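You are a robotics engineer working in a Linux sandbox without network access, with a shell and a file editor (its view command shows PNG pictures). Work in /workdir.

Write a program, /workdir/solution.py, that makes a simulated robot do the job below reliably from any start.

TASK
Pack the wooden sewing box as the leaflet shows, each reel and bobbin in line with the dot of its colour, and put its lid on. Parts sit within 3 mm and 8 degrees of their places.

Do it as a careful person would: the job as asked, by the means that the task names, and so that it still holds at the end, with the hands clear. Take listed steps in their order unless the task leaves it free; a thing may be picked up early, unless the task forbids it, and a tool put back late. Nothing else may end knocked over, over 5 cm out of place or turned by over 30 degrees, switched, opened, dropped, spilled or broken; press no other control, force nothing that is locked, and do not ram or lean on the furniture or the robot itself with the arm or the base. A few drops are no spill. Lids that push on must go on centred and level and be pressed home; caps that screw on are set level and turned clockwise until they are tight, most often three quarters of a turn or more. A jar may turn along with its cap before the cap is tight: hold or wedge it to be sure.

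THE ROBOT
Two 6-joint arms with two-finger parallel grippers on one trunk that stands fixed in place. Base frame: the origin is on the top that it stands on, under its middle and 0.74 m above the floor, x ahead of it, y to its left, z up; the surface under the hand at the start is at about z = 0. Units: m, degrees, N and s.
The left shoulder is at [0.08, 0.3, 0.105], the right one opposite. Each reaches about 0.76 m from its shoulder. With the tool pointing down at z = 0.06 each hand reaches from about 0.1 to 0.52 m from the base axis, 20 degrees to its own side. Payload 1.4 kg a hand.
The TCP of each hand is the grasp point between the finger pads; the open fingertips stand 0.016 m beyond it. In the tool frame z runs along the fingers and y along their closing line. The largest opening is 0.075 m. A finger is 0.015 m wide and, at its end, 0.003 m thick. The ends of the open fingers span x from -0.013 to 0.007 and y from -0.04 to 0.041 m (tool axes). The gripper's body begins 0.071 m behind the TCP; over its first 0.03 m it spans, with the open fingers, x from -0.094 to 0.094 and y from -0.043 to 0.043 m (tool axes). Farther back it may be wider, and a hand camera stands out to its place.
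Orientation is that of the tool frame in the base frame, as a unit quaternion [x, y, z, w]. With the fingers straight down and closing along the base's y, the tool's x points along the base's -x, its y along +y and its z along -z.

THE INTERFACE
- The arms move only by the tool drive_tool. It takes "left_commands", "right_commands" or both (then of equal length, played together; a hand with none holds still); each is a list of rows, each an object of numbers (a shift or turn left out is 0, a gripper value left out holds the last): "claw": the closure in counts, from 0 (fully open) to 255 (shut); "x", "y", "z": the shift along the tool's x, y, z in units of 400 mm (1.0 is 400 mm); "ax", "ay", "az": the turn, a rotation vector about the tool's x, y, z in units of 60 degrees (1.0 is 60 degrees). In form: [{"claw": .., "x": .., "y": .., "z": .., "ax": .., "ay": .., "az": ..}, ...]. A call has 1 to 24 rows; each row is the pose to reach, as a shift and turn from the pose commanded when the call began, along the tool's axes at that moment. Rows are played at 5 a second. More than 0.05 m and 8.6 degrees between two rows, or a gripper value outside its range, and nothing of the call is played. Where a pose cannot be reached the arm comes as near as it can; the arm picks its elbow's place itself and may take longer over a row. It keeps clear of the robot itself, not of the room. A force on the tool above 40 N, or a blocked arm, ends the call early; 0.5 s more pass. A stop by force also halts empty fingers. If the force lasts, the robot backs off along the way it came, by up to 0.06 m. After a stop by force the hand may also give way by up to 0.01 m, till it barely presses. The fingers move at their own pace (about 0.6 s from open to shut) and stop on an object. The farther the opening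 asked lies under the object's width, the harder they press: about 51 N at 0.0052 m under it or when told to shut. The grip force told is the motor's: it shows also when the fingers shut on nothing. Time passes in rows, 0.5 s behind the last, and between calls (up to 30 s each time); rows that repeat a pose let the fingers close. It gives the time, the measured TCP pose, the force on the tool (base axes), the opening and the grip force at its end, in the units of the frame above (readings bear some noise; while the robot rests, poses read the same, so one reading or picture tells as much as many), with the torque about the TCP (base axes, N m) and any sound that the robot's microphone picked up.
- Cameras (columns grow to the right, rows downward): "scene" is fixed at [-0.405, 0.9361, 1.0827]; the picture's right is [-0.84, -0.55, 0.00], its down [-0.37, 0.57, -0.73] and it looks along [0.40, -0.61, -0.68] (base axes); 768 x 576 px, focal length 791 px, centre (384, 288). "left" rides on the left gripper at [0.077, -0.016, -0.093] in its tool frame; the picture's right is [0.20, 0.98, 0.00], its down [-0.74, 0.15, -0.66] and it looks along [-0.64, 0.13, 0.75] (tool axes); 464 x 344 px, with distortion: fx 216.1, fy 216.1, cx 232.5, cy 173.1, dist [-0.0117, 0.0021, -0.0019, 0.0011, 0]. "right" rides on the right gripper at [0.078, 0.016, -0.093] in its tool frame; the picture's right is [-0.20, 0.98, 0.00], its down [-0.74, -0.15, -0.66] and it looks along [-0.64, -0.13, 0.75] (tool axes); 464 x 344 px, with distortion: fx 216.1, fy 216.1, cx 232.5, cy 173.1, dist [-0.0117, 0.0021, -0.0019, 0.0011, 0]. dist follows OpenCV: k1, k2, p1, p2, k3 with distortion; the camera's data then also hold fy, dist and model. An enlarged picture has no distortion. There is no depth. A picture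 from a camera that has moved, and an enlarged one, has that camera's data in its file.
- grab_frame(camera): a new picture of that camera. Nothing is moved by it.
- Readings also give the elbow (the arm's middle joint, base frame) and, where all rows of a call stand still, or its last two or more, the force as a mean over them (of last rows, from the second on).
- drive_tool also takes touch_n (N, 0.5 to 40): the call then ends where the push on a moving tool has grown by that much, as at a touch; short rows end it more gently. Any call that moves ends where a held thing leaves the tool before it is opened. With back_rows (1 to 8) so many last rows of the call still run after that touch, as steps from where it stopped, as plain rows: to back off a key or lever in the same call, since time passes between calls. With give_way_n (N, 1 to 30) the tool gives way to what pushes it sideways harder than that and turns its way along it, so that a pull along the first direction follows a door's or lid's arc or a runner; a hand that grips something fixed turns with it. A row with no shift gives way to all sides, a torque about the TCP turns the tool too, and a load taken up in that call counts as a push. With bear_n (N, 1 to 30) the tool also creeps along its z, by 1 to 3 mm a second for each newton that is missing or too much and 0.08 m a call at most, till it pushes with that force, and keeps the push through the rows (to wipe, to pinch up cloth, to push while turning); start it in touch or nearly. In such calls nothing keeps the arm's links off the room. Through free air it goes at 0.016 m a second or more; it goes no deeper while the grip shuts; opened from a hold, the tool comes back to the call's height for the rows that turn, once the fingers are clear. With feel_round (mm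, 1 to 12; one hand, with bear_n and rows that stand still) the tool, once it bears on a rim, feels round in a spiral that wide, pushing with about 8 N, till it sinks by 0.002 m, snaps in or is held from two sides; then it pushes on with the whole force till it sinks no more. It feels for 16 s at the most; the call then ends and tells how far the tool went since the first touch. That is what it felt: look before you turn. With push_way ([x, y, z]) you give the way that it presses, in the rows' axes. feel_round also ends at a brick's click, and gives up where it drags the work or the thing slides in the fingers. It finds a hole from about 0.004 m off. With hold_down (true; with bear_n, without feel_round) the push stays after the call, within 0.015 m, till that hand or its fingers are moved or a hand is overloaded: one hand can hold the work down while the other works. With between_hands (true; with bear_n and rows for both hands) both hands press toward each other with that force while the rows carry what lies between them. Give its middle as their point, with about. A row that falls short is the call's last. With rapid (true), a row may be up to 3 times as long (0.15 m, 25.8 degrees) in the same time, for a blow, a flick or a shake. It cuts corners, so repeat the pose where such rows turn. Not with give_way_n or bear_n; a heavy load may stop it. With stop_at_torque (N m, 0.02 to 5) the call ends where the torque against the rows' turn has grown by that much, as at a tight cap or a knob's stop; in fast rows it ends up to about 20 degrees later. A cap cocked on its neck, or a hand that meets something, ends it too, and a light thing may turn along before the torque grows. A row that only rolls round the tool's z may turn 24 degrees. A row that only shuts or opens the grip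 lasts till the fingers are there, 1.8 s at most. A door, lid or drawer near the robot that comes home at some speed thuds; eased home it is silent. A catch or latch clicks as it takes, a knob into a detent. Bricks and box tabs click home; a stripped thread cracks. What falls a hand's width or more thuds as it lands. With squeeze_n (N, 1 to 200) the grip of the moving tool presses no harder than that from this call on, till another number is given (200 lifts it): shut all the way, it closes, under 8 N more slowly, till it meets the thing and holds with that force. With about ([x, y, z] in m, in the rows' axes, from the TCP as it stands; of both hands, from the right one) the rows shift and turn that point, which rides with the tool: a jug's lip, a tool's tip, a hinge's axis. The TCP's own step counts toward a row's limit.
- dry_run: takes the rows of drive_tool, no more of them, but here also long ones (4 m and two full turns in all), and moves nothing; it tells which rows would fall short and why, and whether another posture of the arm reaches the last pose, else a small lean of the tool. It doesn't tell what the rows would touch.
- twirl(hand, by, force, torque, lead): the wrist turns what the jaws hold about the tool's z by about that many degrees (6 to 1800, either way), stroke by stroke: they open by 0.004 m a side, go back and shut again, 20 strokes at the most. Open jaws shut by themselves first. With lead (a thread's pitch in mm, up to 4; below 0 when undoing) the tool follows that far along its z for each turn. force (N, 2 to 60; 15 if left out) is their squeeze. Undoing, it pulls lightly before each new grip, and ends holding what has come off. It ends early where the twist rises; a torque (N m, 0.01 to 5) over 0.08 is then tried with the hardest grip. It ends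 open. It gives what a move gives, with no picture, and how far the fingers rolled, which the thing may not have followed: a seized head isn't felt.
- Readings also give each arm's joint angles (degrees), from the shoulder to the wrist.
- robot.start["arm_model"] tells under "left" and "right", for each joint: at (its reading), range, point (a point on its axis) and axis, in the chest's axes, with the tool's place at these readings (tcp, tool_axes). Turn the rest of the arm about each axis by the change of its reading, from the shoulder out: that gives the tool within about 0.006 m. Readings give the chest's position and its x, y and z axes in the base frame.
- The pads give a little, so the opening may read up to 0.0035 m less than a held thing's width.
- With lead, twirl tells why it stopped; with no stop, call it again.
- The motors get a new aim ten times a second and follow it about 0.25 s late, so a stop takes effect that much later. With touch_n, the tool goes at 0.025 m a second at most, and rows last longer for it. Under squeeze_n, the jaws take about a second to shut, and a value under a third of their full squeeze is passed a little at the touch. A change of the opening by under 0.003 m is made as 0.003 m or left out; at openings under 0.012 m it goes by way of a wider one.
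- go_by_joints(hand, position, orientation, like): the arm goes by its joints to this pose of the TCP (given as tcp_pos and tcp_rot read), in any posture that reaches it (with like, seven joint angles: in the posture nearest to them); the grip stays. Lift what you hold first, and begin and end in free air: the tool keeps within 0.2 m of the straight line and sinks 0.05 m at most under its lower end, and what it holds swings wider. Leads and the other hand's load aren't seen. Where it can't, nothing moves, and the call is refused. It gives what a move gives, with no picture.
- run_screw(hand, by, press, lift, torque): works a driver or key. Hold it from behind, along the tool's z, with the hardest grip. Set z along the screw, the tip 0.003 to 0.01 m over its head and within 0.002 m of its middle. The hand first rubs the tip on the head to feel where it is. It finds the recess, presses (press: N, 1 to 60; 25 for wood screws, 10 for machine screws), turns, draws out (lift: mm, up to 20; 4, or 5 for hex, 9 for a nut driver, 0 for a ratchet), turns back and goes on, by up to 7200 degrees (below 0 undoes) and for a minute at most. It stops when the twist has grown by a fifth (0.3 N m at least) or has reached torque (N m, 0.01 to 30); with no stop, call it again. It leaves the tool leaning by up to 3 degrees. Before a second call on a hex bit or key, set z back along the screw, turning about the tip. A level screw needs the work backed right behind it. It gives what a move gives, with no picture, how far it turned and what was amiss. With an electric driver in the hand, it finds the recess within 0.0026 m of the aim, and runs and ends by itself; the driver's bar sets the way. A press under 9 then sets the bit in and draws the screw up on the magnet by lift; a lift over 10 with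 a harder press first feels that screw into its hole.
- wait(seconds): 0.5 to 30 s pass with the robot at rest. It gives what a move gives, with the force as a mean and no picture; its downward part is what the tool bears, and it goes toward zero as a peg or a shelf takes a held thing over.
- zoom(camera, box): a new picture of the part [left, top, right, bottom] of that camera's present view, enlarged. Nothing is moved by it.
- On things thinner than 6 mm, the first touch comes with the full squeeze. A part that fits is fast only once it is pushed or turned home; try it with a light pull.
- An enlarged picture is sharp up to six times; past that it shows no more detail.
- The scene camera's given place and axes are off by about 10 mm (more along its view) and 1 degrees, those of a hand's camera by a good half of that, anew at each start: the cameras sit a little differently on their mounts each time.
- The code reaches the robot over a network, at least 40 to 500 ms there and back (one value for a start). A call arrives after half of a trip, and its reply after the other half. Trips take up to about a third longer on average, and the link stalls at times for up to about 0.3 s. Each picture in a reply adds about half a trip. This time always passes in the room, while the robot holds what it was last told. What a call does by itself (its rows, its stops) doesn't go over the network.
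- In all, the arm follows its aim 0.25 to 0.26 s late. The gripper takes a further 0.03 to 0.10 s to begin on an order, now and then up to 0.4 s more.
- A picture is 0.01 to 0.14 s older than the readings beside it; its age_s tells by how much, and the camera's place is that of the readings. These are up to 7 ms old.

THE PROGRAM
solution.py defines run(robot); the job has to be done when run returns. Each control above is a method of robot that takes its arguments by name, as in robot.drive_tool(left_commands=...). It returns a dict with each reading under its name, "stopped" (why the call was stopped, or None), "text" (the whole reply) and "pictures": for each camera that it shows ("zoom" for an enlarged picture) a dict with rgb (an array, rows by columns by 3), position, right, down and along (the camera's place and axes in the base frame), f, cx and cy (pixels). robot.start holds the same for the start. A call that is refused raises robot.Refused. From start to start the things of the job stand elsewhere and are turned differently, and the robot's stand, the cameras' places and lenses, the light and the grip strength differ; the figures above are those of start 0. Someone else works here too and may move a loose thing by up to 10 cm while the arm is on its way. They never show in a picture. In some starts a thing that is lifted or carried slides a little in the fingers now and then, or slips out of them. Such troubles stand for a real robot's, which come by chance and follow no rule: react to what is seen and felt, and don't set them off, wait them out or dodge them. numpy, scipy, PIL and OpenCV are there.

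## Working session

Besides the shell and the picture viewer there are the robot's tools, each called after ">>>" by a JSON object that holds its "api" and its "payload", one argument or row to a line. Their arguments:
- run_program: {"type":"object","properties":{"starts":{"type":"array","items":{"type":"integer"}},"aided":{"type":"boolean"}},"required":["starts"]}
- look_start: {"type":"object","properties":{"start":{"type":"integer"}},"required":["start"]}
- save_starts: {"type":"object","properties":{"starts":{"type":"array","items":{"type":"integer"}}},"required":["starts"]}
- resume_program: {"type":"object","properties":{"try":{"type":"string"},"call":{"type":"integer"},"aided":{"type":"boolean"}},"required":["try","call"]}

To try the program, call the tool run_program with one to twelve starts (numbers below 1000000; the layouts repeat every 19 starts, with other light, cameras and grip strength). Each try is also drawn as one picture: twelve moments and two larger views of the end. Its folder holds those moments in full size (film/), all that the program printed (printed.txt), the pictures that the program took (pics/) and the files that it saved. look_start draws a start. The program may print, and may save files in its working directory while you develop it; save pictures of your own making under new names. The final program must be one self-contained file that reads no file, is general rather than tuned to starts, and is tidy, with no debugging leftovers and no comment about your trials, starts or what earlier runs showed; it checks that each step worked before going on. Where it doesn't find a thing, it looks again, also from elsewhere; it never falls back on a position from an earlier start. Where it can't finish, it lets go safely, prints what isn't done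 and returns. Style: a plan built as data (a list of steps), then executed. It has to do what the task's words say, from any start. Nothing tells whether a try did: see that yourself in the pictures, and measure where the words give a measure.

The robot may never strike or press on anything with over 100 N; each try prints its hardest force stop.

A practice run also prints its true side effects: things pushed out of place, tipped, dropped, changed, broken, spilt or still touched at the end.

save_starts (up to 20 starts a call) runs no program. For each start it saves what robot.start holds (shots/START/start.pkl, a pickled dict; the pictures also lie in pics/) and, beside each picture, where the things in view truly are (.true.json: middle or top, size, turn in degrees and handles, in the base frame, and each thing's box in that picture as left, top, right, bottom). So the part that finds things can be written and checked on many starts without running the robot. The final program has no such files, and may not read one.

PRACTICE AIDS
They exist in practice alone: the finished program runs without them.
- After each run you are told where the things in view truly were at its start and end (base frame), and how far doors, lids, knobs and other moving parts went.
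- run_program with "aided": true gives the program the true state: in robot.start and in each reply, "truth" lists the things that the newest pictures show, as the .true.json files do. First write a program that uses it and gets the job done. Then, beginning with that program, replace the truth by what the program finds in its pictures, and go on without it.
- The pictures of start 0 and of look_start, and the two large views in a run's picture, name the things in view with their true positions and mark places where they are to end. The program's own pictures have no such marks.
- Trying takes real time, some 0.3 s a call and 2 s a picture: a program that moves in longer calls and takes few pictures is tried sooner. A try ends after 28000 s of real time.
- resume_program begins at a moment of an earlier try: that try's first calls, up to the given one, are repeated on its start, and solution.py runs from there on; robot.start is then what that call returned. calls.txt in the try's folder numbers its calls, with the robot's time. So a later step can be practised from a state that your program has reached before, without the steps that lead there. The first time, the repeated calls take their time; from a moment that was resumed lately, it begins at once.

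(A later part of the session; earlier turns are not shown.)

```bash
cd /workdir && cat mod/skills.py
```

```text
from search import *

# ---------------------------------------------------------------- taking and placing

SQUEEZE, HOPS, HOVER, LEAN = 45, 14, 3 * MM, 9 * DEG
JUST_GRIPPED, AT_REST, SLID = spread((1.5, 0.6, 1.5), 0.8), spread((0.8, 0.4, 0.8), (0.5, 1.3, 0.5)), spread((3.5, 0.6, 3.5), (1.5, 7, 1.5))


def about_centre(cov, tool, centre):
    """The covariance of a twist, given about the pinch in the tool's axes, about another point in the outer axes."""
    A = block_diag(tool[:3, :3], tool[:3, :3])
    A[:3, 3:] = np.cross(tool[:3, :3].T, centre - apply(tool, PINCH)).T
    return A @ cov @ A.T


class Hunch:
    """Where a seat may truly be, as shifts and a turn from where it is seen, after the places where the part did not go in.
    It is least sure along the line of sight."""

    def __init__(self, part, ray):
        self.half, self.play = part.kind.shape.hi[1::-1] * (not part.kind.round), np.array(part.play) * MM
        steps = np.array(list(itertools.product(range(-9, 10), range(-9, 10), range(-4, 5) if self.half.any() else [0])))
        self.spots, self.odds = steps * (0.5 * MM, 0.5 * MM, 0.3 * DEG), 1 + dot(steps ** 2, 1 / np.array([12, 12, 6]))
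        self.odds = (self.odds - (steps[:, :2] @ unit(ray)[:2]) ** 2 / 13) ** -4

    def enters(self, spot):
        off = np.abs(spot[..., None, :] - self.spots)
        return 0.5 - 0.5 * np.tanh((off[..., :2] + off[..., 2:] * self.half - self.play).max(-1) / (0.5 * MM))

    def best(self):
        spots = self.spots[np.argsort(-self.odds)[:150]]
        return spots[(self.enters(spots) @ self.odds).argmax()]

    def rule_out(self, spot):
        self.odds *= 1 - 0.8 * self.enters(spot)


class Packer(Finder):
    """Takes parts and sets them down under the hands' cameras. perch is the hand that works low down and the height above it;
    first_grip is how the held part sat in the fingers when it was lifted or last slid."""

    perch, first_grip, width = None, None, 0.0

    def router(self, part, goal, *without):
        spare = [shift(z=6 * MM) @ self.props['lid board'].T] if part.kind.shape is LID else []
        return Router(self.belief, self.terrain(part, *without), part.kind, goal, part.T, spare)

    def approach(self, move):
        """Brings the tool to where it can come straight down, over the box to above its rim; tells whether it could."""
        if not np.isfinite(move.cost):
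            raise NoGrip('no grip fits')
        lifts = np.linspace(move.lift, max(move.lift, move.final * ((RIM + 6) * MM - move.T[Z, 3])), 5)
        reached = joint_room(self.belief.joints(move.hand, shift(z=lifts) @ move.tool)) > 1.5 * DEG
        self.perch, above, opening = None, shift(z=max(lifts[reached], default=move.lift)) @ move.tool, None if self.held else self.gape(move)
        self.park(*set(SIDE) - {move.hand})
        try:
            self.travel(move.hand, self.belief.joints(move.hand, above), opening, [self.belief.joints(move.hand, move.tool)])
        except NoWay:
            dev('  no way')
            self.belief.shunned[move.hand].append((self.belief.joints(move.hand, move.tool), 20))
            return False
        self.arms[move.hand].home_in(above, opening)
        self.perch = move.hand, move.tool[Z, 3] + move.lift
        return True

    def withdraw(self):
        if self.perch:
            hand, height = self.perch
            self.arms[hand].rise(max(height - self.arms[hand].tool[Z, 3], MM), bool(self.held))
            self.perch = None

    def gape(self, move):
        """How wide the fingers may open above a part, to be out of the camera's way."""
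        terrain, tool = self.terrain(), shift(z=move.lift - 4 * MM) @ move.tool
        return max(w for w in (WIDE, 0.055, 0.04, move.opening) if w == move.opening or terrain.clearance(carry(tool, hand_balls(w))) > 5 * MM)

    def close_up(self, camera, body):
        return self.picture(camera, body.centre + 1.5 * (body.corners - body.centre), 4.5)

    def sight(self, view, part, near, far, T=None):
        """Where a view shows a part: near its place or near T, unless it fits clearly better farther off; and whether it does."""
        others, body = self.scenery(view, part), part.body
        near = Sighting(view, body if T is None else Body(body.shape, T), others, part.kind.colour, near)
        far = Sighting(view, body, others, part.kind.colour, far)
        dev('   ', *(f'{s.match:.2f}/{s.score:.2f}' for s in (near, far)), f'seen {near.seen:.2f}', end='')
        return (far, True) if far.score + 0.5 * far.match > near.score + 0.5 * near.match + 0.1 else (near, False)

    # ------------------------------------------------------------ taking

    def study(self, part, hand):
        """Looks at a part from close by, and tells how far above its ground it seems to be."""
        view = self.picture(hand)
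        self.align(view)
        self.review(view, part)
        view, shape = self.close_up(hand, part.body), part.kind.shape
        far = spread((5, 5, 4), (0.6, 0.6, 2)) if shape is LID else spread((4, 4, 1.5), 4)
        sighting, _ = self.sight(view, part, spread((1.5, 1.5, 1), 1), far)
        T, tilt = sighting.T, np.arccos(min(abs(sighting.T[Z, Z]), 1))
        dev(' study', (T - part.T)[:3, 3] / MM, f'tilt {tilt / DEG:.1f}', true_off(self, view, part, T))
        dump(self, view, part, part.T, 'study')  # dev
        if sighting.match + sighting.score < (1.25 if shape is LID else 0.9) or sighting.seen < 0.2:
            if part.vouched:
                return 0.0
            part.lost = True
            raise Trouble(f'the {part.name} is not seen where it was')
        centre, level = apply(T, shape.centre), min(tilt, 90 * DEG - tilt) < 5 * DEG
        if tilt < 5 * DEG or part.kind.round:
            heading, pitch = T[:2, X if tilt < 5 * DEG else Z], np.arccos(np.clip(T[Z, Z], -1, 1))
            pitch = np.round(pitch / (90 * DEG)) * 90 * DEG if level else pitch
            T = shift(*centre) @ turn(Z, np.arctan2(*heading[::-1])) @ turn(Y, pitch) @ shift(*-shape.centre)
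        above = apply(T, shape.points)[:, Z].min() - self.ground(centre, part)
        above *= level and abs(above) < 4 * MM
        part.T = shift(z=-above) @ T
        return above

    def take(self, part, goal):
        move = self.router(part, goal).take(part.T)
        for _ in range(6):
            if not self.approach(move):
                move = self.router(part, goal).take(part.T)
                continue
            above = self.study(part, move.hand)
            last, move = move, self.router(part, goal).take(part.T, nearness=2.0)
            dev('  take', move.hand, f'cost {move.cost:.1f} room {move.room / MM:.1f} above {above / MM:.1f}')
            if move.hand == last.hand and alike(move.tool, last.tool, 8 * MM, 10 * DEG):
                break
        else:
            raise Trouble(f'no grip on the {part.name}')
        arm, tool, part.vouched = self.arms[move.hand], shift(z=above) @ move.tool, False
        arm.home_in(shift(z=move.lift - 4 * MM) @ tool, move.opening)
        self.perch = move.hand, tool[Z, 3] + move.lift
        lag = arm.descend(tool)
        dev('  down', (arm.tool - tool)[:3, 3] / MM, arm.sag / DEG)
        if lag < 3.5 * MM:
            before = arm.tool  # dev
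            arm.grip(0, squeeze_n=SQUEEZE)
            grip = inv(arm.tool) @ shift(z=above) @ part.T
            dev('  grip', f'{arm.opening / MM:.1f}', move.width / MM, (inv(before) @ arm.tool)[:3, 3] / MM)
            if -4.5 * MM < arm.opening - move.width < 1.5 * MM:
                self.held, self.holder, self.width = part, move.hand, move.width
                self.grip = self.first_grip = shift(y=-apply(grip, part.kind.shape.centre)[Y]) @ grip
                self.withdraw()
                return self.check_load(JUST_GRIPPED)
            arm.grip(move.opening)
        self.belief.shunned[move.hand].append((arm.q, 3))
        part.lost = True
        raise Trouble(f'the fingers missed the {part.name}')

    def check_load(self, doubt=AT_REST):
        """Measures how the held part sits in the fingers; it may have slid."""
        part, centre = self.held, apply(self.load(), self.held.kind.shape.centre)
        view = self.close_up(self.holder, Body(part.kind.shape, self.load()))
        tool = self.arms[self.holder].tool
        sighting, slid = self.sight(view, part, about_centre(doubt, tool, centre), about_centre(SLID, tool, centre), tool @ self.first_grip)
        dump(self, view, part, part.T, 'load')  # dev
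        d = untwist(inv(tool) @ sighting.T @ inv(self.first_grip), apply(inv(tool), part.body.centre))  # dev
        if sighting.quality > 0.42:
            self.grip = inv(tool) @ sighting.T
            if slid or doubt is JUST_GRIPPED:
                self.first_grip = self.grip
        dev(' load' + ' SLID' * slid, d[:3] / MM, d[3:] / DEG, true_off(self, view, part, self.load()))

    # ------------------------------------------------------------ placing

    def put(self, goal):
        """Brings the held part to its seat at goal, or to a stop on the way."""
        part, arm, router = self.held, self.arms[self.holder], self.router(self.held, goal)
        move = router.put(arm.hand, self.grip, self.width)
        for _ in range(6):
            dev('  put', f'cost {move.cost:.1f} room {move.room / MM:.1f}', move.final, move.T[:3, 3] / MM if move.hand else '')
            if not self.approach(move):
                move = router.put(arm.hand, self.grip, self.width)
                continue
            if move.final:
                self.watch()
            else:
                self.check_load()
            last, move = move, router.put(arm.hand, self.grip, self.width, nearness=2.0)
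            if move.final == last.final and alike(move.tool, last.tool, 8 * MM, 10 * DEG):
                break
        else:
            raise Trouble(f'no way to set the {part.name} down')
        if move.final:
            self.insert(move)
        else:
            arm.glide(shift(z=4 * MM) @ move.tool)
            lag = arm.glide(shift(z=-3 * MM) @ move.tool, 2 * MM)
            dev('  stop', lag / MM)
        arm.ease()
        arm.grip(move.opening)
        self.held, part.packed, part.T = None, move.final, move.T
        self.withdraw()
        if move.final:
            arm.grip(self.gape(move))
            self.inspect(part, arm.hand)

    def spot_box(self, view, mm):
        """How well a view shows the box, which may have shifted by so much."""
        self.belief.loosen('box', spread((mm, mm, 0), (0, 0, mm / 3.5)))
        score = self.align(view).get('box', 0)
        dev(f'    box {score:.2f}' + '!' * (mm > 1), end='')
        return score

    def watch(self):
        """Looks at the held part and at the box under it, which only the lid hides."""
        if self.held.kind.shape is not LID:
            view = self.picture(self.holder)
            if self.spot_box(view, 0.7) < 0.45 and self.spot_box(view, 6) < 0.55:
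                dump(self, view, self.held, self.held.T, 'nobox')  # dev
                self.belief.shunned[self.holder].append((self.arms[self.holder].q, 2))
                raise Trouble('the box is not seen where it was')
        self.check_load()

    def over(self, move, height, spot=(0, 0, 0), lean=None):
        """The tool's pose that holds the part so high over its seat, shifted and turned by spot, and leaning over one end of its foot."""
        grip, goal, lean = self.grip, self.goal(self.held), move.lean if lean is None else lean
        end = np.sign(lean) * self.held.kind.shape.hi[X]
        there = shift(*spot[:2], height) @ turn(Z, spot[2]) @ shift(end - lean / LEAN * 3 * MM) @ turn(Y, lean) @ shift(-end)
        return goal @ there @ inv(goal) @ self.held.kind.nearest(goal, move.tool @ grip) @ inv(grip)

    def off_seat(self, move):
        """How far the held part is shifted and turned from its seat, and how high above it the highest corner of its foot is."""
        goal, kind = self.goal(self.held), self.held.kind
        T = inv(goal) @ self.arms[self.holder].tool @ inv(self.over(move, 0)) @ goal
        corners = kind.shape.corners * (1, 1, 0) * 0.9 * (not kind.round)
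        return np.r_[T[:2, 3], np.arctan2(T[Y, X], T[X, X])], apply(T, corners)[:, Z].max()

    def insert(self, move):
        """Lowers the held part softly; while it is held up, looks where it has landed, hops to the likeliest place and tries there."""
        part, shape, arm, catch = self.held, self.held.kind.shape, self.arms[self.holder], self.held.catch * MM
        if shape is DIVIDER:
            self.duck_in(move)
        move.lean = lean = self.leaning(move) if shape is CHALK else 0.0
        knack = self.tip_in if lean else {DIVIDER: self.rub_in, LID: self.tuck_in}.get(shape, self.lower)
        arm.home_in(self.over(move, catch + HOVER))
        self.watch()
        hunch, drift = Hunch(part, (part.body.centre - self.belief.camera(arm.hand)[:3, 3]) @ self.goal(part)[:3, :3]), np.zeros(3)
        for _ in range(3 if shape is LID else HOPS):
            spot, move.lean = hunch.best(), lean
            aim = spot - drift
            for _ in range(3):
                arm.home_in(self.over(move, catch + HOVER, aim))
                off = np.abs(self.off_seat(move)[0] - aim)
                dev('  hover', spot / (MM, MM, DEG), (self.off_seat(move)[0] - aim) / (MM, MM, DEG), f'{(self.off_seat(move)[1] - catch) / MM:.1f}')
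                if (off[:2] + off[2] * hunch.half < np.maximum(0.75 * hunch.play, 0.6 * MM)).all():
                    break
            if knack(move, aim):
                return
            felt = self.off_seat(move)  # dev
            self.watch()
            landed, height = self.off_seat(move)
            dev('  BLOCKED', landed / (MM, MM, DEG), f'rest {(catch - height) / MM:.1f} felt', felt[0] / (MM, MM, DEG), f'{(catch - felt[1]) / MM:.1f}')
            hunch.rule_out(landed)
            drift += 0.3 * np.clip(landed - spot, *np.outer((-1, 1), (1.5 * MM, 1.5 * MM, 0.5 * DEG)))
            arm.rise(max(catch - height, 0) + 2 * HOVER, True)
        if shape not in (DIVIDER, LID):
            self.belief.shunned[arm.hand].append((arm.q, 4))
        raise Trouble(f'the {part.name} does not go in')

    def leaning(self, move):
        """Toward which end there is room for the chalk to lean on its way in."""
        terrain, low = self.terrain(), self.held.catch * MM - 8 * MM
        tools = np.array([[self.over(move, low, (x * lean / LEAN * MM, 0, 0), lean) for x in (0, 4)] for lean in (LEAN, -LEAN)])
        cost = strain(self.belief, terrain, self.holder, tools, self.width, 0, 12 * MM, self.held.body.corners)[0].max(1)
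        dev('  lean', cost)
        return (LEAN, -LEAN)[cost.argmin()] * np.isfinite(cost.min())

    def tip_in(self, move, spot):
        """Dips the low end of a leaning part into its slot, draws it up to the slot's end and rights it; tells whether it got home."""
        arm, catch, lean = self.arms[self.holder], self.held.catch * MM, move.lean
        arm.glide(self.over(move, catch - 6.5 * MM, spot), 2.5 * MM)
        dev('  dip', self.off_seat(move)[0] / (MM, MM, DEG), f'{(catch - self.off_seat(move)[1]) / MM:.1f}', arm.force)
        if self.off_seat(move)[1] > catch - 3.6 * MM:
            return False
        way = [(2, 1), (4, 1), (6, 1), (7, 1), *((3 + 4 * share, share) for share in (1, 0.85, 0.65, 0.45, 0.25, 0.1, 0))]
        spot, move.lean = self.off_seat(move)[0] * (0, 1, 1), 0.0
        arm.sweep(self.belief.joints(arm.hand, np.array([self.over(move, catch - 6.5 * MM, spot + (x * lean / LEAN * MM, 0, 0), share * lean)
                                                          for x, share in way])))
        dev('  righted', self.off_seat(move)[0] / (MM, MM, DEG), f'{(catch - self.off_seat(move)[1]) / MM:.1f}', arm.force)
        return self.lower(move, self.off_seat(move)[0])

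    def duck_in(self, move):
        """Takes the divider past the box's rim turned aside, where it has room at both ends."""
        arm, low = self.arms[self.holder], self.held.catch * MM + 2 * HOVER
        spot = max([(0, 0, 16 * DEG), (0, 0, -16 * DEG)], key=lambda s: joint_room(self.belief.joints(arm.hand, self.over(move, low, s))))
        arm.home_in(self.over(move, (RIM - FLOOR) * MM + 2 * HOVER, spot))
        if arm.descend(self.over(move, low, spot), 3 * MM) > 3.5 * MM:
            raise Trouble('the divider is caught on the rim')
        arm.glide(self.over(move, low))

    def rub_in(self, move, spot):
        """Lowers the divider; if it lands on its guides, rubs it to and fro so that its ends drop into their slots."""
        arm, across = self.arms[self.holder], self.goal(self.held)[:3, Y]
        if self.lower(move, spot):
            return True
        landed, sway = arm.tool, 0
        for end in (7, -7, 11, -11, 0):
            way, sway = np.linspace(sway, end, abs(end - sway) // 2 + 1)[1:, None] * across - (0, 0, 4), end
            arm.sweep(self.belief.joints(arm.hand, shift(*way.T * MM) @ landed))
            dev('  rub', end, self.off_seat(move)[0] / (MM, MM, DEG), f'{(landed - arm.tool)[Z, 3] / MM:.1f} {self.off_seat(move)[1] / MM:.1f}', arm.force)
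        return self.lower(move, self.off_seat(move)[0])

    def tuck_in(self, move, spot):
        """Dips one corner of the lid into the box, draws it up to the box's corner and levels it; tells whether it got home."""
        arm, goal, level = self.arms[self.holder], self.goal(self.held), self.over(move, 0, spot)

        def tipped(aside, height, share=1.0):
            return goal @ shift(aside * MM, aside * MM, height * MM) @ turn(X, 2 * DEG * share) @ turn(Y, -1.3 * DEG * share) @ inv(goal) @ level

        arm.home_in(tipped(4.5, 16))
        arm.descend(tipped(4.5, 5), 4 * MM)
        dev('  dip', self.off_seat(move)[0] / (MM, MM, DEG), f'{(arm.tool - level)[Z, 3] / MM:.1f}', arm.force)
        way = [*((aside, 4.5) for aside in (2.5, 0.5, -1.5, -3.5, -5.5, -7, -7)), (-7, 3, 0.7), (-6.5, 1.5, 0.4), (-6, 0, 0.15), (-5, -1, 0), (-3, -1, 0)]
        arm.sweep(self.belief.joints(arm.hand, np.array([tipped(*step) for step in way])))
        dev('  levelled', self.off_seat(move)[0] / (MM, MM, DEG), f'{(arm.tool - level)[Z, 3] / MM:.1f} {self.off_seat(move)[1] / MM:.1f}', arm.force)
        self.belief.loosen('box', spread((2, 2, 0), (0, 0, 0.5)))
        return self.lower(move, self.off_seat(move)[0])

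    def lower(self, move, spot):
        """Lowers the held part in short steps and, once it is in, presses it home; tells whether it is."""
        part, arm, catch = self.held, self.arms[self.holder], self.held.catch * MM
        floor, extra = min(move.drop, part.kind.drop) - 2 * MM, 2.5 * MM
        height = max(min(catch, self.off_seat(move)[1]) - 5 * MM, floor)
        while True:
            lag = arm.glide(self.over(move, height, spot), 2.5 * MM if height > catch - 8 * MM else 4 * MM)
            reached = self.off_seat(move)[1]
            dev('  in', f'{height / MM:.1f} lag {lag / MM:.1f}', self.off_seat(move)[0] / (MM, MM, DEG), f'{reached / MM:.1f}', arm.force)
            if lag < 2.5 * MM and height > floor:
                height = height - 9 * MM if height > floor + 12 * MM else floor
            elif extra and floor + 3.5 * MM < reached < catch - 0.8 * MM and not part.tight:
                height, extra = height - extra, 0
            else:
                break
        if reached > catch - (1.2 if part.tight else 2.5) * MM:
            return False
        for force in (12, 19, 26) if part.tight else (5,):
            if force <= part.tight or floor + 3.5 * MM < self.off_seat(move)[1] < catch - 2 * MM:
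                spot, height = self.off_seat(move)
                arm.press(self.over(move, max(floor + 2 * MM, height - 7 * MM), spot), self.goal(part)[:3, 3], force)
                dev('  after', f'{self.off_seat(move)[1] / MM:.1f}')
        return self.off_seat(move)[1] < max(min(0.6 * catch, 6 * MM), min(catch - 2.5 * MM, floor + 5 * MM))

    # ------------------------------------------------------------ checking

    def verdict(self, part, view):
        """Whether a view shows a packed part on its seat (None if it doesn't tell), and where it does show it."""
        sighting, _ = self.sight(view, part, spread((0.5, 0.5, 0.7), 1), spread((1.5, 1.5, 3.5), (5, 5, 2)))
        off, tilt = apply(sighting.T, part.kind.shape.centre) - part.body.centre, angle_between(sighting.T[:3, Z], part.T[:3, Z])
        most_off, most_tilt = (np.array([12, 12, 3.5]) * MM, 0.9 * DEG) if part.kind.shape is LID else (2.8 * MM, 7 * DEG)
        dev(' seat', part.name, off / MM, f'tilt {tilt / DEG:.1f}', true_off(self, view, part, part.T))
        if sighting.seen < 0.3:
            return None, part.T
        return sighting.match + sighting.score > 0.8 and length(off / most_off) < 1 and tilt < most_tilt, sighting.T

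    def inspect(self, part, hand):
        """Looks whether a part is on its seat, if need be from other sides too; if not, it counts as loose again."""
        against = []
        for side in (None, 0.8, -0.8):
            views = self.glimpse(part.body.centre, side, 0.13) if side else [self.picture(hand)]
            for view in views:
                if not side:
                    self.align(view)
                self.things()
                view = self.close_up(view.name, part.body)
                dump(self, view, part, part.T, 'seat')  # dev
                seated, T = self.verdict(part, view)
                if seated:
                    return
                against += [T] * (seated is not None)
            if len(against) > 1:
                break
        if against:
            part.packed, part.T = False, against[-1]
            raise Trouble(f'the {part.name} is not on its seat')
```

```bash
cd /workdir && cat mod/planner.py
```

```text
from arm import *

# ---------------------------------------------------------------- room to move

TILTS = np.arange(-138, 139, 6) * DEG
PINCH = np.array([-1.5, 0, 11]) * MM
GAP, LET_GO, RELAY = 2.5 * MM, 1.5 * MM, 4.0


class Kind:
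    """A sort of part. A hold is (height, spin, offset, width, dislike), in mm and degrees; spins is how often it looks
    the same in a turn about its axis, and flips about its side; set down askew by up to lean, it falls onto its foot;
    let go by drop above its seat, it slides home."""

    def __init__(self, shape, colour, holds, spins=24, flips=2, lean=18, drop=0):
        self.shape, self.colour, self.round, self.lean, self.drop = shape, colour, spins > 2, lean * DEG, drop * MM
        height, spin, offset, width, self.dislike = np.array(holds, float).T
        self.widths, self.offsets, self.lowest = width * MM, offset * MM, height.min() * MM
        self.spins = turn(Z, np.arange(spins) * 2 * np.pi / spins)
        self.flips = shift(*shape.centre) @ turn(Y, np.arange(flips) * 2 * np.pi / flips) @ shift(*-shape.centre)
        self.twins = (self.flips[:, None] @ self.spins).reshape(-1, 4, 4)
        holds = turn(Z, spin * DEG) @ shift(offset * MM, 0, height * MM)
        self.grasps = self.twins @ (holds @ turn(Y, np.pi - TILTS)[:, None] @ shift(*-PINCH))[:, :, None]
        self.outline = shape.points[::1 + len(shape.points) // 150]

    def nearest(self, goal, T):
        """The pose most like T in which the part looks the same as it does at goal."""
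        twins = goal @ self.twins
        best = twins[np.einsum('kij,ij', twins[:, :3, :3], T[:3, :3]).argmax()]
        R = best[:3, :3].T @ T[:3, :3]
        return best @ turn(Z, self.round * np.arctan2(R[Y, X] - R[X, Y], R[X, X] + R[Y, Y]))


def lopsided(offset):
    """How much a part is apt to cock on its way into its seat when it is held so far from its middle."""
    return (offset / 0.028) ** 4


def heights(width, *levels):
    return [(level, 0, 0, width, 0.25 * i) for i, level in enumerate(levels)]


@functools.cache
def hand_balls(opening):
    """Small balls along the edges of the fingers' hulls, the palm and the camera; the farther from the fingertips, the larger."""
    z, hull = np.r_[16, 13.4, np.arange(10, -42, -3), np.arange(-45, -73, -6)], FINGER[[0, 1, -2, -1]] * (1, 0.94, 1, 1)
    back, front, thick = (np.interp(-z, -hull[:, 0], hull[:, i]) for i in (1, 2, 3))
    finger = np.vstack([np.c_[x, y + opening / MM / 2, z] for x, y in (
        (back, 0 * z), (front, 0 * z), (front, thick), (back + 0.3 * thick, 0.7 * thick), ((back + front) / 2, 0.9 * thick))])
    palm = [(x, y, -70) for x in range(-94, 20, 12) for y in (0, 22, 43)]
    half = np.vstack([np.c_[finger, np.interp(finger[:, Z], (-65, -40, 10), (4, 1.4, 1.2))], np.c_[palm, np.full(len(palm), 5)],
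                      [(83, 17, -100, 23), (52, 10, -108, 24), (20, 10, -110, 28)]])
    return np.vstack([half, half * (1, -1, 1, 1)]) * MM


def carry(T, balls):
    centres = apply(T, balls[:, :3])
    return np.concatenate([centres, np.broadcast_to(balls[:, 3:], (*centres.shape[:-1], 1))], -1)


def gap_between(balls, others):
    a, b = balls[..., :3], others[..., :3]
    apart = np.sqrt(np.abs((a * a).sum(-1)[..., None] + (b * b).sum(-1)[..., None, :] - 2 * a @ b.swapaxes(-1, -2)))
    return ((apart - others[..., None, :, 3]).min(-1) - balls[..., 3]).min(-1)


class Terrain:
    """The heights of things as seen from above, and for each height how far each place is from anything higher."""

    CELL, CORNER, SIZE = 1.5 * MM, np.array([-0.09, -0.54]), np.array([560, 860])

    def __init__(self, bodies):
        self.height = np.zeros(self.SIZE, np.float32)
        for hull in sorted((apply(body.T, hull) for body in bodies for hull in body.shape.hulls), key=lambda h: h[:, Z].max()):
            step = 0.5 * MM if hull[:, Z].max() < 0.075 else 0.015
            corners = np.round((hull[:, 1::-1] - self.CORNER[::-1]) / self.CELL * 16).astype(np.int32)
            cv2.fillConvexPoly(self.height, cv2.convexHull(corners), max(np.ceil(hull[:, Z].max() / step - 0.3) * step, 0.0), shift=4)
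        self.levels, self.maps = np.unique(self.height), {}

    def cells(self, points):
        return np.clip(np.round((points[..., :2] - self.CORNER) / self.CELL), 0, self.SIZE - 1).astype(np.int32) @ (self.SIZE[1], 1)

    def top(self, points):
        return self.height.ravel()[self.cells(points)]

    def clearance(self, balls, margin=0.0):
        """The least sideways distance from some balls to anything that reaches up to them."""
        radius, cells = balls[..., 3] + margin, self.cells(balls)
        level, room = np.searchsorted(self.levels, balls[..., Z] - radius, 'right') - 1, np.zeros(cells.shape, np.float32)
        for k in np.flatnonzero(np.bincount(level[level >= 0])):
            if k not in self.maps:
                free = cv2.distanceTransform((self.height <= self.levels[k]).astype(np.uint8), cv2.DIST_L2, 5)
                self.maps[k] = (np.minimum(free, 85) * 3).astype(np.uint8).ravel()
            here = level == k
            room[here] = self.maps[k][cells[here]] * (self.CELL / 3)
        return (room - radius).min(-1)

    def hides(self, points, eyes):
        """The share of some points that is hidden from each of some eyes."""
        along = points[:, None] + (eyes[:, None, None] - points[:, None]) * np.linspace(0.04, 0.6, 15)[:, None]
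        return (self.top(along) > along[..., Z]).any(-1).mean(-1)

    def lift(self, kind, T):
        """How far a part has to rise to be free of its neighbours, and the fingers to be free of the part."""
        points, lifts = apply(T, kind.outline), np.arange(0.015, 0.12, 0.005)
        free = self.clearance(carry(shift(z=lifts), np.c_[points, np.full(len(points), 8 * MM)])) > 0
        return max(lifts[free.argmax()], np.ptp(points[:, Z]) - kind.lowest * abs(T[Z, Z]) + 0.012)


LINK_BALLS = (BALLS[:, 0] >= 2) & (BALLS[:, 0] <= 5)
RAISED = -np.array([*((0, shoulder, 0, 0, 0, 0) for shoulder in (0, 5, 11, 19, 30, 45)), (0, 0, 15, 0, 0, 0), (0, 0, 40, 0, 0, 0)]) * DEG
FOLDED = np.array([(-25, 115, 65, 0), (0, 85, 65, 0)]) * DEG


def routes(belief, terrain, hand, goal, gripper, load):
    """Ways, as waypoints in joint angles, that take an arm with the balls of its gripper and its load to a goal; the roomiest first."""
    start = belief.q[hand]
    leave, enter = ([*(q + RAISED), *(np.r_[q[0], bend, q[5]] for bend in FOLDED)] for q in (start, goal))
    ways = np.array([(start, a, b, goal) for a in leave for b in enter])
    q = np.concatenate([np.linspace(ways[:, i], ways[:, i + 1], n, axis=1)[:, 1:] for i, n in enumerate((6, 36, 7))], 1)[:, :-1]
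    arm, tools = belief.balls(hand, q), belief.tool(hand, q)
    load = carry(tools, load)
    balls = np.concatenate([arm[..., LINK_BALLS, :], carry(tools, gripper), load], -2)
    other, = set(SIDE) - {hand}
    from_ends = np.minimum(*(length(tools[..., :3, 3] - belief.tool(hand, end)[:3, 3]) for end in (start, goal)))
    tight = [terrain.clearance(balls, margin) < 0 for margin in (0.5 * MM, np.minimum(0.3 * from_ends + MM, 0.014)[..., None], 0.025)]
    struck = tight[0] | (gap_between(arm, np.vstack([belief.balls(other), POLE])) < 0) | (gap_between(load, arm[..., BALLS[:, 0] < 2, :]) < 0.012)
    leaving = np.cumprod(struck, axis=1).astype(bool) & (np.arange(q.shape[1]) < 4)
    effort = np.abs(np.diff(ways, axis=1)).max(2).sum(1) + 2 * (tools[..., Z, 3].max(1) - tools[..., Z, 3].min())
    cost = effort + (4 * leaving + 2 * tight[1] + 0.03 * tight[2]).sum(1)
    cost[(struck & ~leaving).any(1) | (ways[..., 1].min(1) < LOWEST[1])] = np.inf
    return [list(ways[k, 1:]) for k in np.argsort(cost) if np.isfinite(cost[k])]


# ---------------------------------------------------------------- where and how to hold a part

PARKED = {'left': np.array([75, -35, 125, 70, 0, 0]) * DEG, 'right': np.array([0, -60, 120, 80, 0, 0]) * DEG}


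def opening_for(width, gap):
    return round(float(np.clip(width + 2 * gap, 0.013, WIDE)), 3)


def strain(belief, terrain, hand, tools, width, gap, lift, sights):
    """How awkward it is to come straight down to each of some tool poses (infinite: impossible) with some points in sight,
    and the room at the fingers."""
    shape, tools = tools.shape[:-2], tools.reshape(-1, 4, 4)
    cost, room = np.full(len(tools), np.inf), np.zeros(len(tools))
    i = np.flatnonzero((tools[:, Z, Z] < -0.42) & (np.abs(tools[:, Z, Y]) < 0.4))
    if len(i):
        q = belief.joints(hand, tools[i])
        slack = np.minimum(joint_room(q), joint_room(belief.joints(hand, shift(z=lift) @ tools[i])))
        i, q, slack = (a[slack > 1.5 * DEG] for a in (i, q, slack))
    if len(i):
        room[i] = np.min([terrain.clearance(carry(tools[i], hand_balls(w))) for w in {round(width, 3), opening_for(width, gap)}], 0)
        i, q, slack = (a[room[i] > 0] for a in (i, q, slack))
    if len(i):
        other, = set(SIDE) - {hand}
        arm, cameras = belief.balls(hand, q), shift(z=lift / 2) @ tools[i] @ belief.place(hand)
        free = np.min([terrain.clearance(arm[:, LINK_BALLS]), gap_between(arm, np.vstack([belief.balls(other, PARKED[other]), POLE])) - 5 * MM,
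                       gap_between(arm[:, BALLS[:, 0] >= 4], np.vstack([FOOT, belief.balls(hand)[:2]])) + 12 * MM], 0)
        cost[i] = (4 * np.exp(-room[i] / (2.5 * MM)) + 4 * np.exp(-room[i] / MM) + 2.5 * np.exp(-slack / (4 * DEG)) + 3 * np.exp(-np.abs(free) / (15 * MM))
                   + 2 * (1 + tools[i, Z, Z]) + 12 * tools[i, Z, Y] ** 2 + 0.06 * q[:, 5] ** 2
                   + 4 * terrain.hides(sights, cameras[:, :3, 3]) ** 2 + 1.5 * np.maximum(cameras[:, Z, Z] + 0.55, 0)
                   + sum(weight * np.exp(-dot(q - bad, q - bad) / (20 * DEG) ** 2) for bad, weight in belief.shunned[hand])
                   + np.where(free > 5 * MM, 0, np.inf))
    return cost.reshape(shape), room.reshape(shape)


@dataclasses.dataclass
class Move:
    """A way down to a part that lies, or is to lie, at pose T."""
    cost: float
    hand: str = ''
    T: np.ndarray = None
    tool: np.ndarray = None
    width: float = 0.0
    room: float = 0.0
    lift: float = 0.0
    gap: float = 0.0
    final: bool = False
    drop: float = 0.0
    lean: float = 0.0

    @property
    def opening(self):
        return opening_for(self.width, self.gap + min(self.room / 2, 2 * self.gap + MM))


class Router:
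    """Plans one part's way to its goal, if need be over stops on the table, where the other hand or another grip takes over.
    With no goal, any stop far enough from where the part is will do. spare holds further poses where it may rest."""

    def __init__(self, belief, terrain, kind, goal, source, spare=()):
        self.belief, self.terrain, self.kind, self.goal, self.source, self.spare = belief, terrain, kind, goal, source, spare
        self.stops, self.depth, self.onward = [], 0, {hand: np.full(kind.grasps.shape[:2], np.inf) for hand in SIDE}
        for hand, drop in itertools.product(SIDE, {0, kind.drop}) if goal is not None else ():
            self.onward[hand] = np.minimum(self.onward[hand], self.table(hand, shift(z=drop) @ goal) + (drop > 0) + lopsided(kind.offsets))

    def sights(self, T):
        """Points of the part that the hand's camera should see just before it is at pose T."""
        centre = self.kind.shape.centre
        return apply(shift(z=8 * MM) @ T, centre + 0.6 * (self.kind.shape.corners - centre))

    def strains(self, hand, T, grasps, gap=GAP):
        lift = self.terrain.lift(self.kind, T)
        both = [strain(self.belief, self.terrain, hand, T @ grasps[:, k], width, gap, lift, self.sights(T)) for k, width in enumerate(self.kind.widths)]
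        return *np.stack(both, 2), lift

    def table(self, hand, T):
        """The least strain at a pose for each tilt and hold."""
        grasps = self.kind.grasps[:, :, :len(self.kind.spins) * (1 + (T[Z, Z] < 0.5 and len(self.kind.flips) > 1))]
        return self.strains(hand, T, grasps, 0)[0].min(2)

    def rests(self, lying):
        """Poses on free parts of the table, well apart."""
        kind, rests = self.kind, [*self.spare]
        spots = shift(*np.array(list(itertools.product(np.arange(0.13, 0.4, 0.02), np.arange(-0.3, 0.3, 0.02)))).T)
        if lying:
            turns = turn(Z, np.arange(6) * np.pi / 3) @ shift(-kind.shape.centre[Z], 0, kind.shape.hi[X]) @ turn(Y, 90 * DEG)
        else:
            turns = turn(Z, np.arange(1 if kind.round else 6) * np.pi / 6)
        for R in turns:
            outline = apply(R, kind.outline) * (1, 1, 0) + (0, 0, MM)
            room = self.terrain.clearance(carry(spots, np.c_[outline, np.zeros(len(outline))]))
            merit = np.minimum(room, 0.05) - 0.2 * length(spots[:, :2, 3] - (0.2, 0))
            if self.goal is None:
                merit[length(spots[:, :2, 3] - self.source[:2, 3]) < 0.08] = -1
            for _ in range(5 if len(turns) == 1 else 2):
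                k = np.where(room > 0.012, merit, -1).argmax()
                if room[k] > 0.012 and merit[k] > -1:
                    rests.append(spots[k] @ R)
                    merit[length(spots[:, :2, 3] - spots[k, :2, 3]) < 0.055] = -1
        return rests

    def leans(self, T, anyhow=False):
        """By how many steps of tilt a part may be set down askew at a stop, and the dislike of each."""
        most = int(self.kind.lean / (6 * DEG) + 0.01) if T[Z, Z] > 0.5 else 0
        return [(k, 1.5 * (k / max(most, 1)) ** 2 if abs(k) <= most else 40 + abs(k)) for k in range(-15, 16) if abs(k) <= most or anyhow]

    def widen(self):
        """Adds stops where the part stands, and the next time stops where it lies."""
        self.depth += 1
        if self.depth == 1 or self.kind.round:
            self.stops += [[T, {hand: self.table(hand, T) for hand in SIDE}, np.inf] for T in self.rests(self.depth > 1)]
        for _ in range(2):
            for stop in self.stops:
                T, tables, _ = stop
                done = self.goal is None and T[Z, Z] > 0.5
                stop[2] = 0 if done else RELAY * (1 + (T[Z, Z] < 0.5)) + min((tables[h] + self.kind.dislike + self.onward[h]).min() for h in SIDE)
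            for (T, tables, later), hand in itertools.product(self.stops, SIDE):
                for k, dislike in self.leans(T):
                    self.onward[hand] = np.minimum(self.onward[hand], np.roll(tables[hand], k, 0) + dislike + later)

    def search(self, moves):
        while True:
            best = min(moves(), key=lambda move: move.cost, default=Move(np.inf))
            if best.cost < (RELAY + 1, 4 * RELAY, np.inf)[self.depth] or self.depth == 2:
                return best
            self.widen()

    def take(self, T, nearness=0.0):
        """The best grasp of the part at pose T; with nearness, one that needs little turning of the hand."""
        tools = T @ self.kind.grasps

        def moves():
            for hand, (cost, room, lift) in strains.items():
                total = cost + (self.onward[hand] + self.kind.dislike)[..., None] + nearness * self.turning(hand, tools)
                k = np.unravel_index(total.argmin(), total.shape)
                yield Move(total[k] + (GAP - gap) / MM * 3, hand, T, tools[k], self.kind.widths[k[1]], room[k], lift, gap)

        for gap in (GAP, LET_GO):
            strains = {hand: self.strains(hand, T, self.kind.grasps, gap) for hand in SIDE}
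            if any(np.isfinite(cost).any() for cost, _, _ in strains.values()) and np.isfinite((best := self.search(moves)).cost):
                return best
        return Move(np.inf)

    def put(self, hand, grip, width, nearness=0.0):
        """The best place to bring the part to, held at pose grip in the tool; if nothing else fits, it is set down anyhow."""
        def move(T, poses, dislike, final):
            drops = np.array([0, 2 * MM, 5 * MM]) + final * self.kind.drop * np.array([[0], [1]])
            lift, tools = self.terrain.lift(self.kind, T), shift(z=drops.reshape(-1, 1)) @ poses @ inv(grip)
            cost, room = strain(self.belief, self.terrain, hand, tools, width, 0, lift, self.sights(T))
            cost = cost + dislike + np.c_[[0, 1.5, 6, 1, 3, 8]] + nearness * self.turning(hand, tools)
            k = np.unravel_index(cost.argmin(), cost.shape)
            return Move(cost[k], hand, T, tools[k], width, max(room[k] - LET_GO, 0), lift, LET_GO, final, drops.flat[k[0]])

        def moves(anyhow=False):
            if self.goal is not None:
                yield move(self.goal, self.goal @ self.kind.twins, lopsided(apply(inv(grip), PINCH)[X] * (not self.kind.round)), True)
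            for T, _, later in self.stops:
                for k, dislike in self.leans(T, anyhow):
                    poses = T @ self.kind.twins @ twist(np.r_[0, 0, 0, grip[Y, :3] * k * 6 * DEG], self.kind.shape.centre)
                    poses[:, Z, 3] += apply(T, self.kind.outline)[:, Z].min() - apply(poses, self.kind.outline)[..., Z].min(1)
                    yield move(T, poses, dislike + min(later, 100), False)

        best = self.search(moves)
        return best if np.isfinite(best.cost) else self.search(functools.partial(moves, True))

    def turning(self, hand, tools):
        return np.sqrt(np.abs(3 - np.einsum('...ij,ij', tools[..., :3, :3], self.belief.tool(hand)[:3, :3])))
```

```bash
cd /workdir && cat mod/world.py
```

```text
from planner import *

# ---------------------------------------------------------------- the things of the job


@dataclasses.dataclass(eq=False)
class Part:
    """seat is its place in the box (mm, degrees), catch how high above that it can be caught, and play how far off,
    along and across, it still goes in; tight is the least force that presses it home. T is where it was last seen;
    it is lost when it was missed there since, and vouched for when a search has then found it in that very place."""
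    name: str
    kind: Kind
    seat: tuple
    catch: float
    play: tuple
    tight: float = 0
    T: np.ndarray = None
    packed: bool = False
    lost: bool = False
    vouched: bool = False
    tries: int = 0

    @property
    def body(self):
        return Body(self.kind.shape, self.T)


def make_parts():
    """The parts, those first that are the easiest to tell from the rest."""
    flat = [(22, 0, 0, 8, 0), (28, 0, 0, 8, 0.25), (33, 0, 0, 8, 1.25), (22, 90, 0, 40, 1), (28, 90, 0, 40, 1.25), (22, 90, 3.5, 40, 2), (28, 90, 3.5, 40, 2.25)]
    along = [(height, 0, offset, 5, abs(offset) / 25 + height / 30 - 1) for height in (30, 38) for offset in (0, -25, 25, -50, 50, -68, 68)]
    return [Part('lid', Kind(LID, 'lid', heights(18, 24), 2, 1, 0), (0, 0, RIM - 6, 0), 6, (3.5, 3.5), 19),
            Part('tape measure', Kind(TAPE, 'pink', heights(48, 14.5, 12.8), drop=1.5), (-34, -2, FLOOR, 0), 5.7, (1.6, 1.6)),
            Part('pincushion', Kind(CUSHION, 'green', heights(40, 17, 20, 23), flips=1, drop=4), (100, 52, FLOOR, 0), 7.6, (0.9, 0.9)),
            Part('needle tube', Kind(TUBE, 'purple', heights(16, 34, 43), lean=6, drop=5), (100, -26, FLOOR, 0), 15.6, (0.9, 0.9)),
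            Part('divider', Kind(DIVIDER, 'beech', along, 2, 2, 0), (64, 0, FLOOR, 90), 46.1, (6, 0.7)),
            *(Part(f'{t} reel', Kind(reel_shape(t), t, heights(30, 26, 33), drop=5), (0, 50, FLOOR, 0), 26.1, (1.5, 1.5)) for t in THREADS[::-1]),
            Part('chalk', Kind(CHALK, 'chalk', flat, 2, 4, 6, 4), (100, -62, FLOOR, 0), 13.4, (3, 0.6)),
            *(Part(f'{t} bobbin', Kind(bobbin_shape(t), t, heights(20, 7.4, 8.6, 9.8)), (0, -56, SHELF, 0), 9.2, (1.3, 1.3), 12)
              for t in THREADS[::-1]),
            Part('thimble', Kind(THIMBLE, 'brass', [*heights(18, 8, 11), (16.3, 0, 0, 17, 2)], flips=1, drop=3), (100, 6, 26.6, 0), 12, (2, 2))]


BOX_SIDE, BOARD_SIDE, LID_SIDE = np.array([(0.34, 0.17), (0.34, -0.13), (0.34, 0.47)])
PART_AREAS = (((0.27, 0.57), (-0.38, 0.13)), ((0.01, 0.32), (-0.38, 0.13)))
UNEXPLORED = Body(Shape([(100, 520, -400, 700, 0, 70, 'table'), (520, 760, -400, 700, 0, 250, 'paper')], pitch=100), np.eye(4))
ASIDE = {hand: np.array([(base, *bend, 0, 0) for base in bases for bend in ((-60, 120, 80), (-35, 125, 70), (0, 80, 80))]) * DEG
         for hand, bases in (('left', (75, 0, 40, 110, 140, -35)), ('right', (0, 30, 60)))}


def grid(area, n=7, height=0.02):
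    return np.array([(x, y, height) for x in np.linspace(*area[0], n) for y in np.linspace(*area[1], n)])


def around(point, reach):
    return (point[X] - reach, point[X] + reach), (point[Y] - reach, point[Y] + reach)


class World:
    """What is known of the table, and the looks that keep it up to date."""

    def __init__(self, robot):
        self.robot, self.belief = robot, Belief(robot.start)
        self.arms = {hand: Arm(robot, hand, self.belief) for hand in SIDE}
        self.gain = {name: white_balance(picture['rgb']) for name, picture in robot.start['pictures'].items()}
        self.lens = {name: View(name, picture, self.gain[name]) for name, picture in robot.start['pictures'].items()}
        self.parts = {part.name: part for part in make_parts()}
        self.landmarks, self.props, self.wall, self.dots = {}, {}, -0.39, np.zeros((5, 5))
        self.surveyed, self.held, self.holder, self.grip = False, None, None, None

    # ------------------------------------------------------------ bodies

    def landmark(self, name):
        return Body(self.landmarks[name], self.belief.place(name))

    def goal(self, part):
        x, y, z, yaw = part.seat
        if part.kind.colour in THREADS:
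            x = COLUMNS[self.threads().index(part.kind.colour)]
        return self.belief.place('box') @ shift(x * MM, y * MM, z * MM) @ turn(Z, yaw * DEG)

    def threads(self):
        """The dots' colours from one end of the shelf to the other."""
        return tuple(THREADS[k] for k in linear_sum_assignment(self.dots)[1])

    def load(self):
        return self.belief.tool(self.holder) @ self.grip

    def covered(self):
        """Whether the lid lies on the box, be it askew."""
        lid = self.parts['lid']
        return lid.T is not None and lid is not self.held and length((lid.T - self.belief.place('box'))[:2, 3]) < 0.08

    def things(self, *but):
        for part in self.parts.values():
            if part.packed or part is self.held:
                part.T = self.goal(part) if part.packed else self.load()
        return [part.body for part in self.parts.values() if part.T is not None and part not in but]

    def fixtures(self, *but):
        return [STAND, POSTS, *self.props.values(), *(self.landmark(name) for name in self.landmarks if name not in but)]

    def scenery(self, view, *but):
        """All bodies that a view may show, but for some."""
        bodies = [TABLE, *self.fixtures(*but), *self.things(*but)]
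        if view.name in SIDE:
            bodies += [Body(PALM, view.tool), *fingers(view.tool, view.opening)]
        return bodies

    def terrain(self, *but):
        wall = Body(Shape([(-90, 760, -600, self.wall / MM, 0, 600, 'table')], pitch=100), np.eye(4))
        return Terrain([wall, *self.fixtures(), *self.things(self.held, *but), *([] if self.surveyed else [UNEXPLORED])])

    # ------------------------------------------------------------ moving about

    def travel(self, hand, goal, opening=None, then=()):
        """Takes an arm to some joint angles, if it can then go on to others."""
        arm = self.arms[hand]
        if np.abs(goal - arm.q).max() > 0.8 * DEG:
            gripper = hand_balls(round(max(arm.opening, opening or 0), 2))[::2]
            load = apply(self.grip, self.held.kind.outline[::2]) if self.held and hand == self.holder else np.zeros((1, 3))
            for way in routes(self.belief, self.terrain(), hand, goal, gripper, np.c_[load, np.full(len(load), MM)])[:12:3]:
                if arm.allowed([*way, *then]):
                    return arm.follow(way, opening)
            raise NoWay(f'no free way for the {hand} arm')

    def park(self, *hands):
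        for hand in hands:
            try:
                self.travel(hand, PARKED[hand])
            except NoWay:
                self.arms[hand].rise(0.05)
                self.travel(hand, PARKED[hand])

    def unblock(self, points):
        """Moves the arms to where they hide the fewest of some points from the scene camera."""
        eye = self.belief.camera('scene')[:3, 3]
        rays = unit(points - eye)
        for hand, postures in ASIDE.items():
            balls = self.belief.balls(hand, np.vstack([self.belief.q[hand], postures]))
            centres = balls[..., :3] - eye
            hidden = ((centres ** 2).sum(-1)[..., None] - (centres @ rays.T) ** 2 < (balls[..., 3:] + 0.01) ** 2).any(1).mean(1)
            cost = hidden[1:] + 0.015 * length(postures - self.belief.q[hand]) + 0.02
            for k in np.argsort(cost)[:np.sum(cost < hidden[0])]:
                with contextlib.suppress(NoWay):
                    self.travel(hand, postures[k])
                    break

    def visit(self, hand, point, side=0.0, distance=0.18):
        """Turns a hand's camera on a point, from so far to the side; tells whether it could."""
        out = point - SHOULDER[hand]
        yaw, tilt, far = np.array(list(itertools.product(np.arange(-75, 76, 15) * DEG, np.arange(0, 46, 15) * DEG, (0.1, 0.13, 0.17, 0.22)))).T
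        tools = shift(*point) @ turn(Z, np.arctan2(out[Y], out[X]) + yaw) @ turn(Y, np.pi - tilt) @ shift(0.35 * far - 0.04, 0, -far)
        q, (other,) = self.belief.joints(hand, tools), set(SIDE) - {hand}
        cost = np.where((joint_room(q) > 3 * DEG) & (tools[:, Z, 3] > 0.11), np.abs(yaw - side) + tilt + 8 * np.abs(far - distance), np.inf)
        for k in np.argsort(cost)[:min(np.isfinite(cost).sum(), 4)]:
            with contextlib.suppress(NoWay):
                self.park(other)
                self.travel(hand, q[k], WIDE)
                return True
        return False

    # ------------------------------------------------------------ looking

    def picture(self, name, points=None, most=6.0):
        """A view of a camera, enlarged up to most times to hold some points."""
        if points is None:
            picture = self.robot.grab_frame(camera=name)['pictures'][name]
        else:
            lens = self.lens[name]
            lens.T = self.belief.camera(name)
            uv = np.clip(lens.project(points), 0, lens.size)
            size = np.clip((np.ptp(uv, axis=0) / lens.size).max(), 1 / most, 1) * lens.size
            corner = np.clip((uv.min(0) + uv.max(0) - size) / 2, 0, lens.size - size)
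            picture = self.robot.zoom(camera=name, box=np.r_[corner, corner + size].astype(int).tolist())['pictures']['zoom']
        view = View(name, picture, self.gain[name])
        if name in SIDE:
            self.belief.moved(name, inverse(name, view.T @ inv(self.belief.origin[name])))
            view.tool, view.opening = self.belief.tool(name), self.arms[name].opening
        self.belief.frame(view)
        view.truth = self.robot.truth  # dev
        return view

    def align(self, view, *but):
        """Corrects the belief by the landmarks in a view, and tells how well each one that should show did."""
        scores, board = {}, self.belief.place('board') if 'board' in self.landmarks else None
        for name in [name for name in self.landmarks if name not in but]:
            body = self.landmark(name)
            if view.shows(view.project(apply(body.T, body.shape.points[::7]))).mean() > 0.03:
                fit = self.belief.learn(view, functools.partial(self.belief.place, name), [body], self.scenery(view, name, *but))
                scores |= {name: fit.score} if fit.count >= 40 else {}
                if view.name in SIDE:
                    view.tool = self.belief.tool(view.name)
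        if board is not None:
            for thing in (*self.parts.values(), *self.props.values()):
                if thing.T is not None:
                    thing.T = self.belief.place('board') @ inv(board) @ thing.T
        return scores

    def overview(self, area, *but):
        self.unblock(grid(area))
        view = self.picture('scene', grid(area))
        self.align(view, *but)
        return view

    def calibrate(self, view, steps, place, bodies, others):
        """Finds how a camera sits on its mount from some bodies of the robot, trying steps to all sides; tells whether they showed well."""
        def fitted(guess):
            belief = copy.deepcopy(self.belief)
            belief.state(view.name)[:] += guess
            belief.frame(view)
            fit = belief.learn(view, functools.partial(place, belief), bodies, others, noise=spread(0.2, 0.15))
            return fit.score * min(fit.count / 200, 1) ** 0.25, belief

        score, best = max(map(fitted, np.vstack([np.zeros(6), steps, -steps])), key=lambda tried: tried[0])
        dev('calibrate', view.name, f'{score:.2f}', best.state(view.name) / np.repeat([MM, DEG], 3))
        if score > 0.55:
            self.belief.x, self.belief.P = best.x, best.P
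        return score > 0.55

    def calibrate_hand(self, hand):
        view = self.picture(hand, apply(self.belief.tool(hand), [(x, y, z) for x, z in ((0.01, 0.035), (-0.05, -0.05)) for y in (-0.06, 0.06)]))
        return self.calibrate(view, np.eye(3, 6) * np.c_[[7, 7, 11]] * MM, lambda belief, x: belief.tool(hand, x=x), fingers(view.tool, view.opening), [])

    def calibrate_scene(self):
        steps = np.pad([(1, 1), (1, -1), (0, 2), (2, 0)], ((0, 0), (3, 1))) * 0.9 * DEG
        return self.calibrate(self.picture('scene'), steps, lambda belief, x: np.eye(4), [STAND], [TABLE, POSTS])
```

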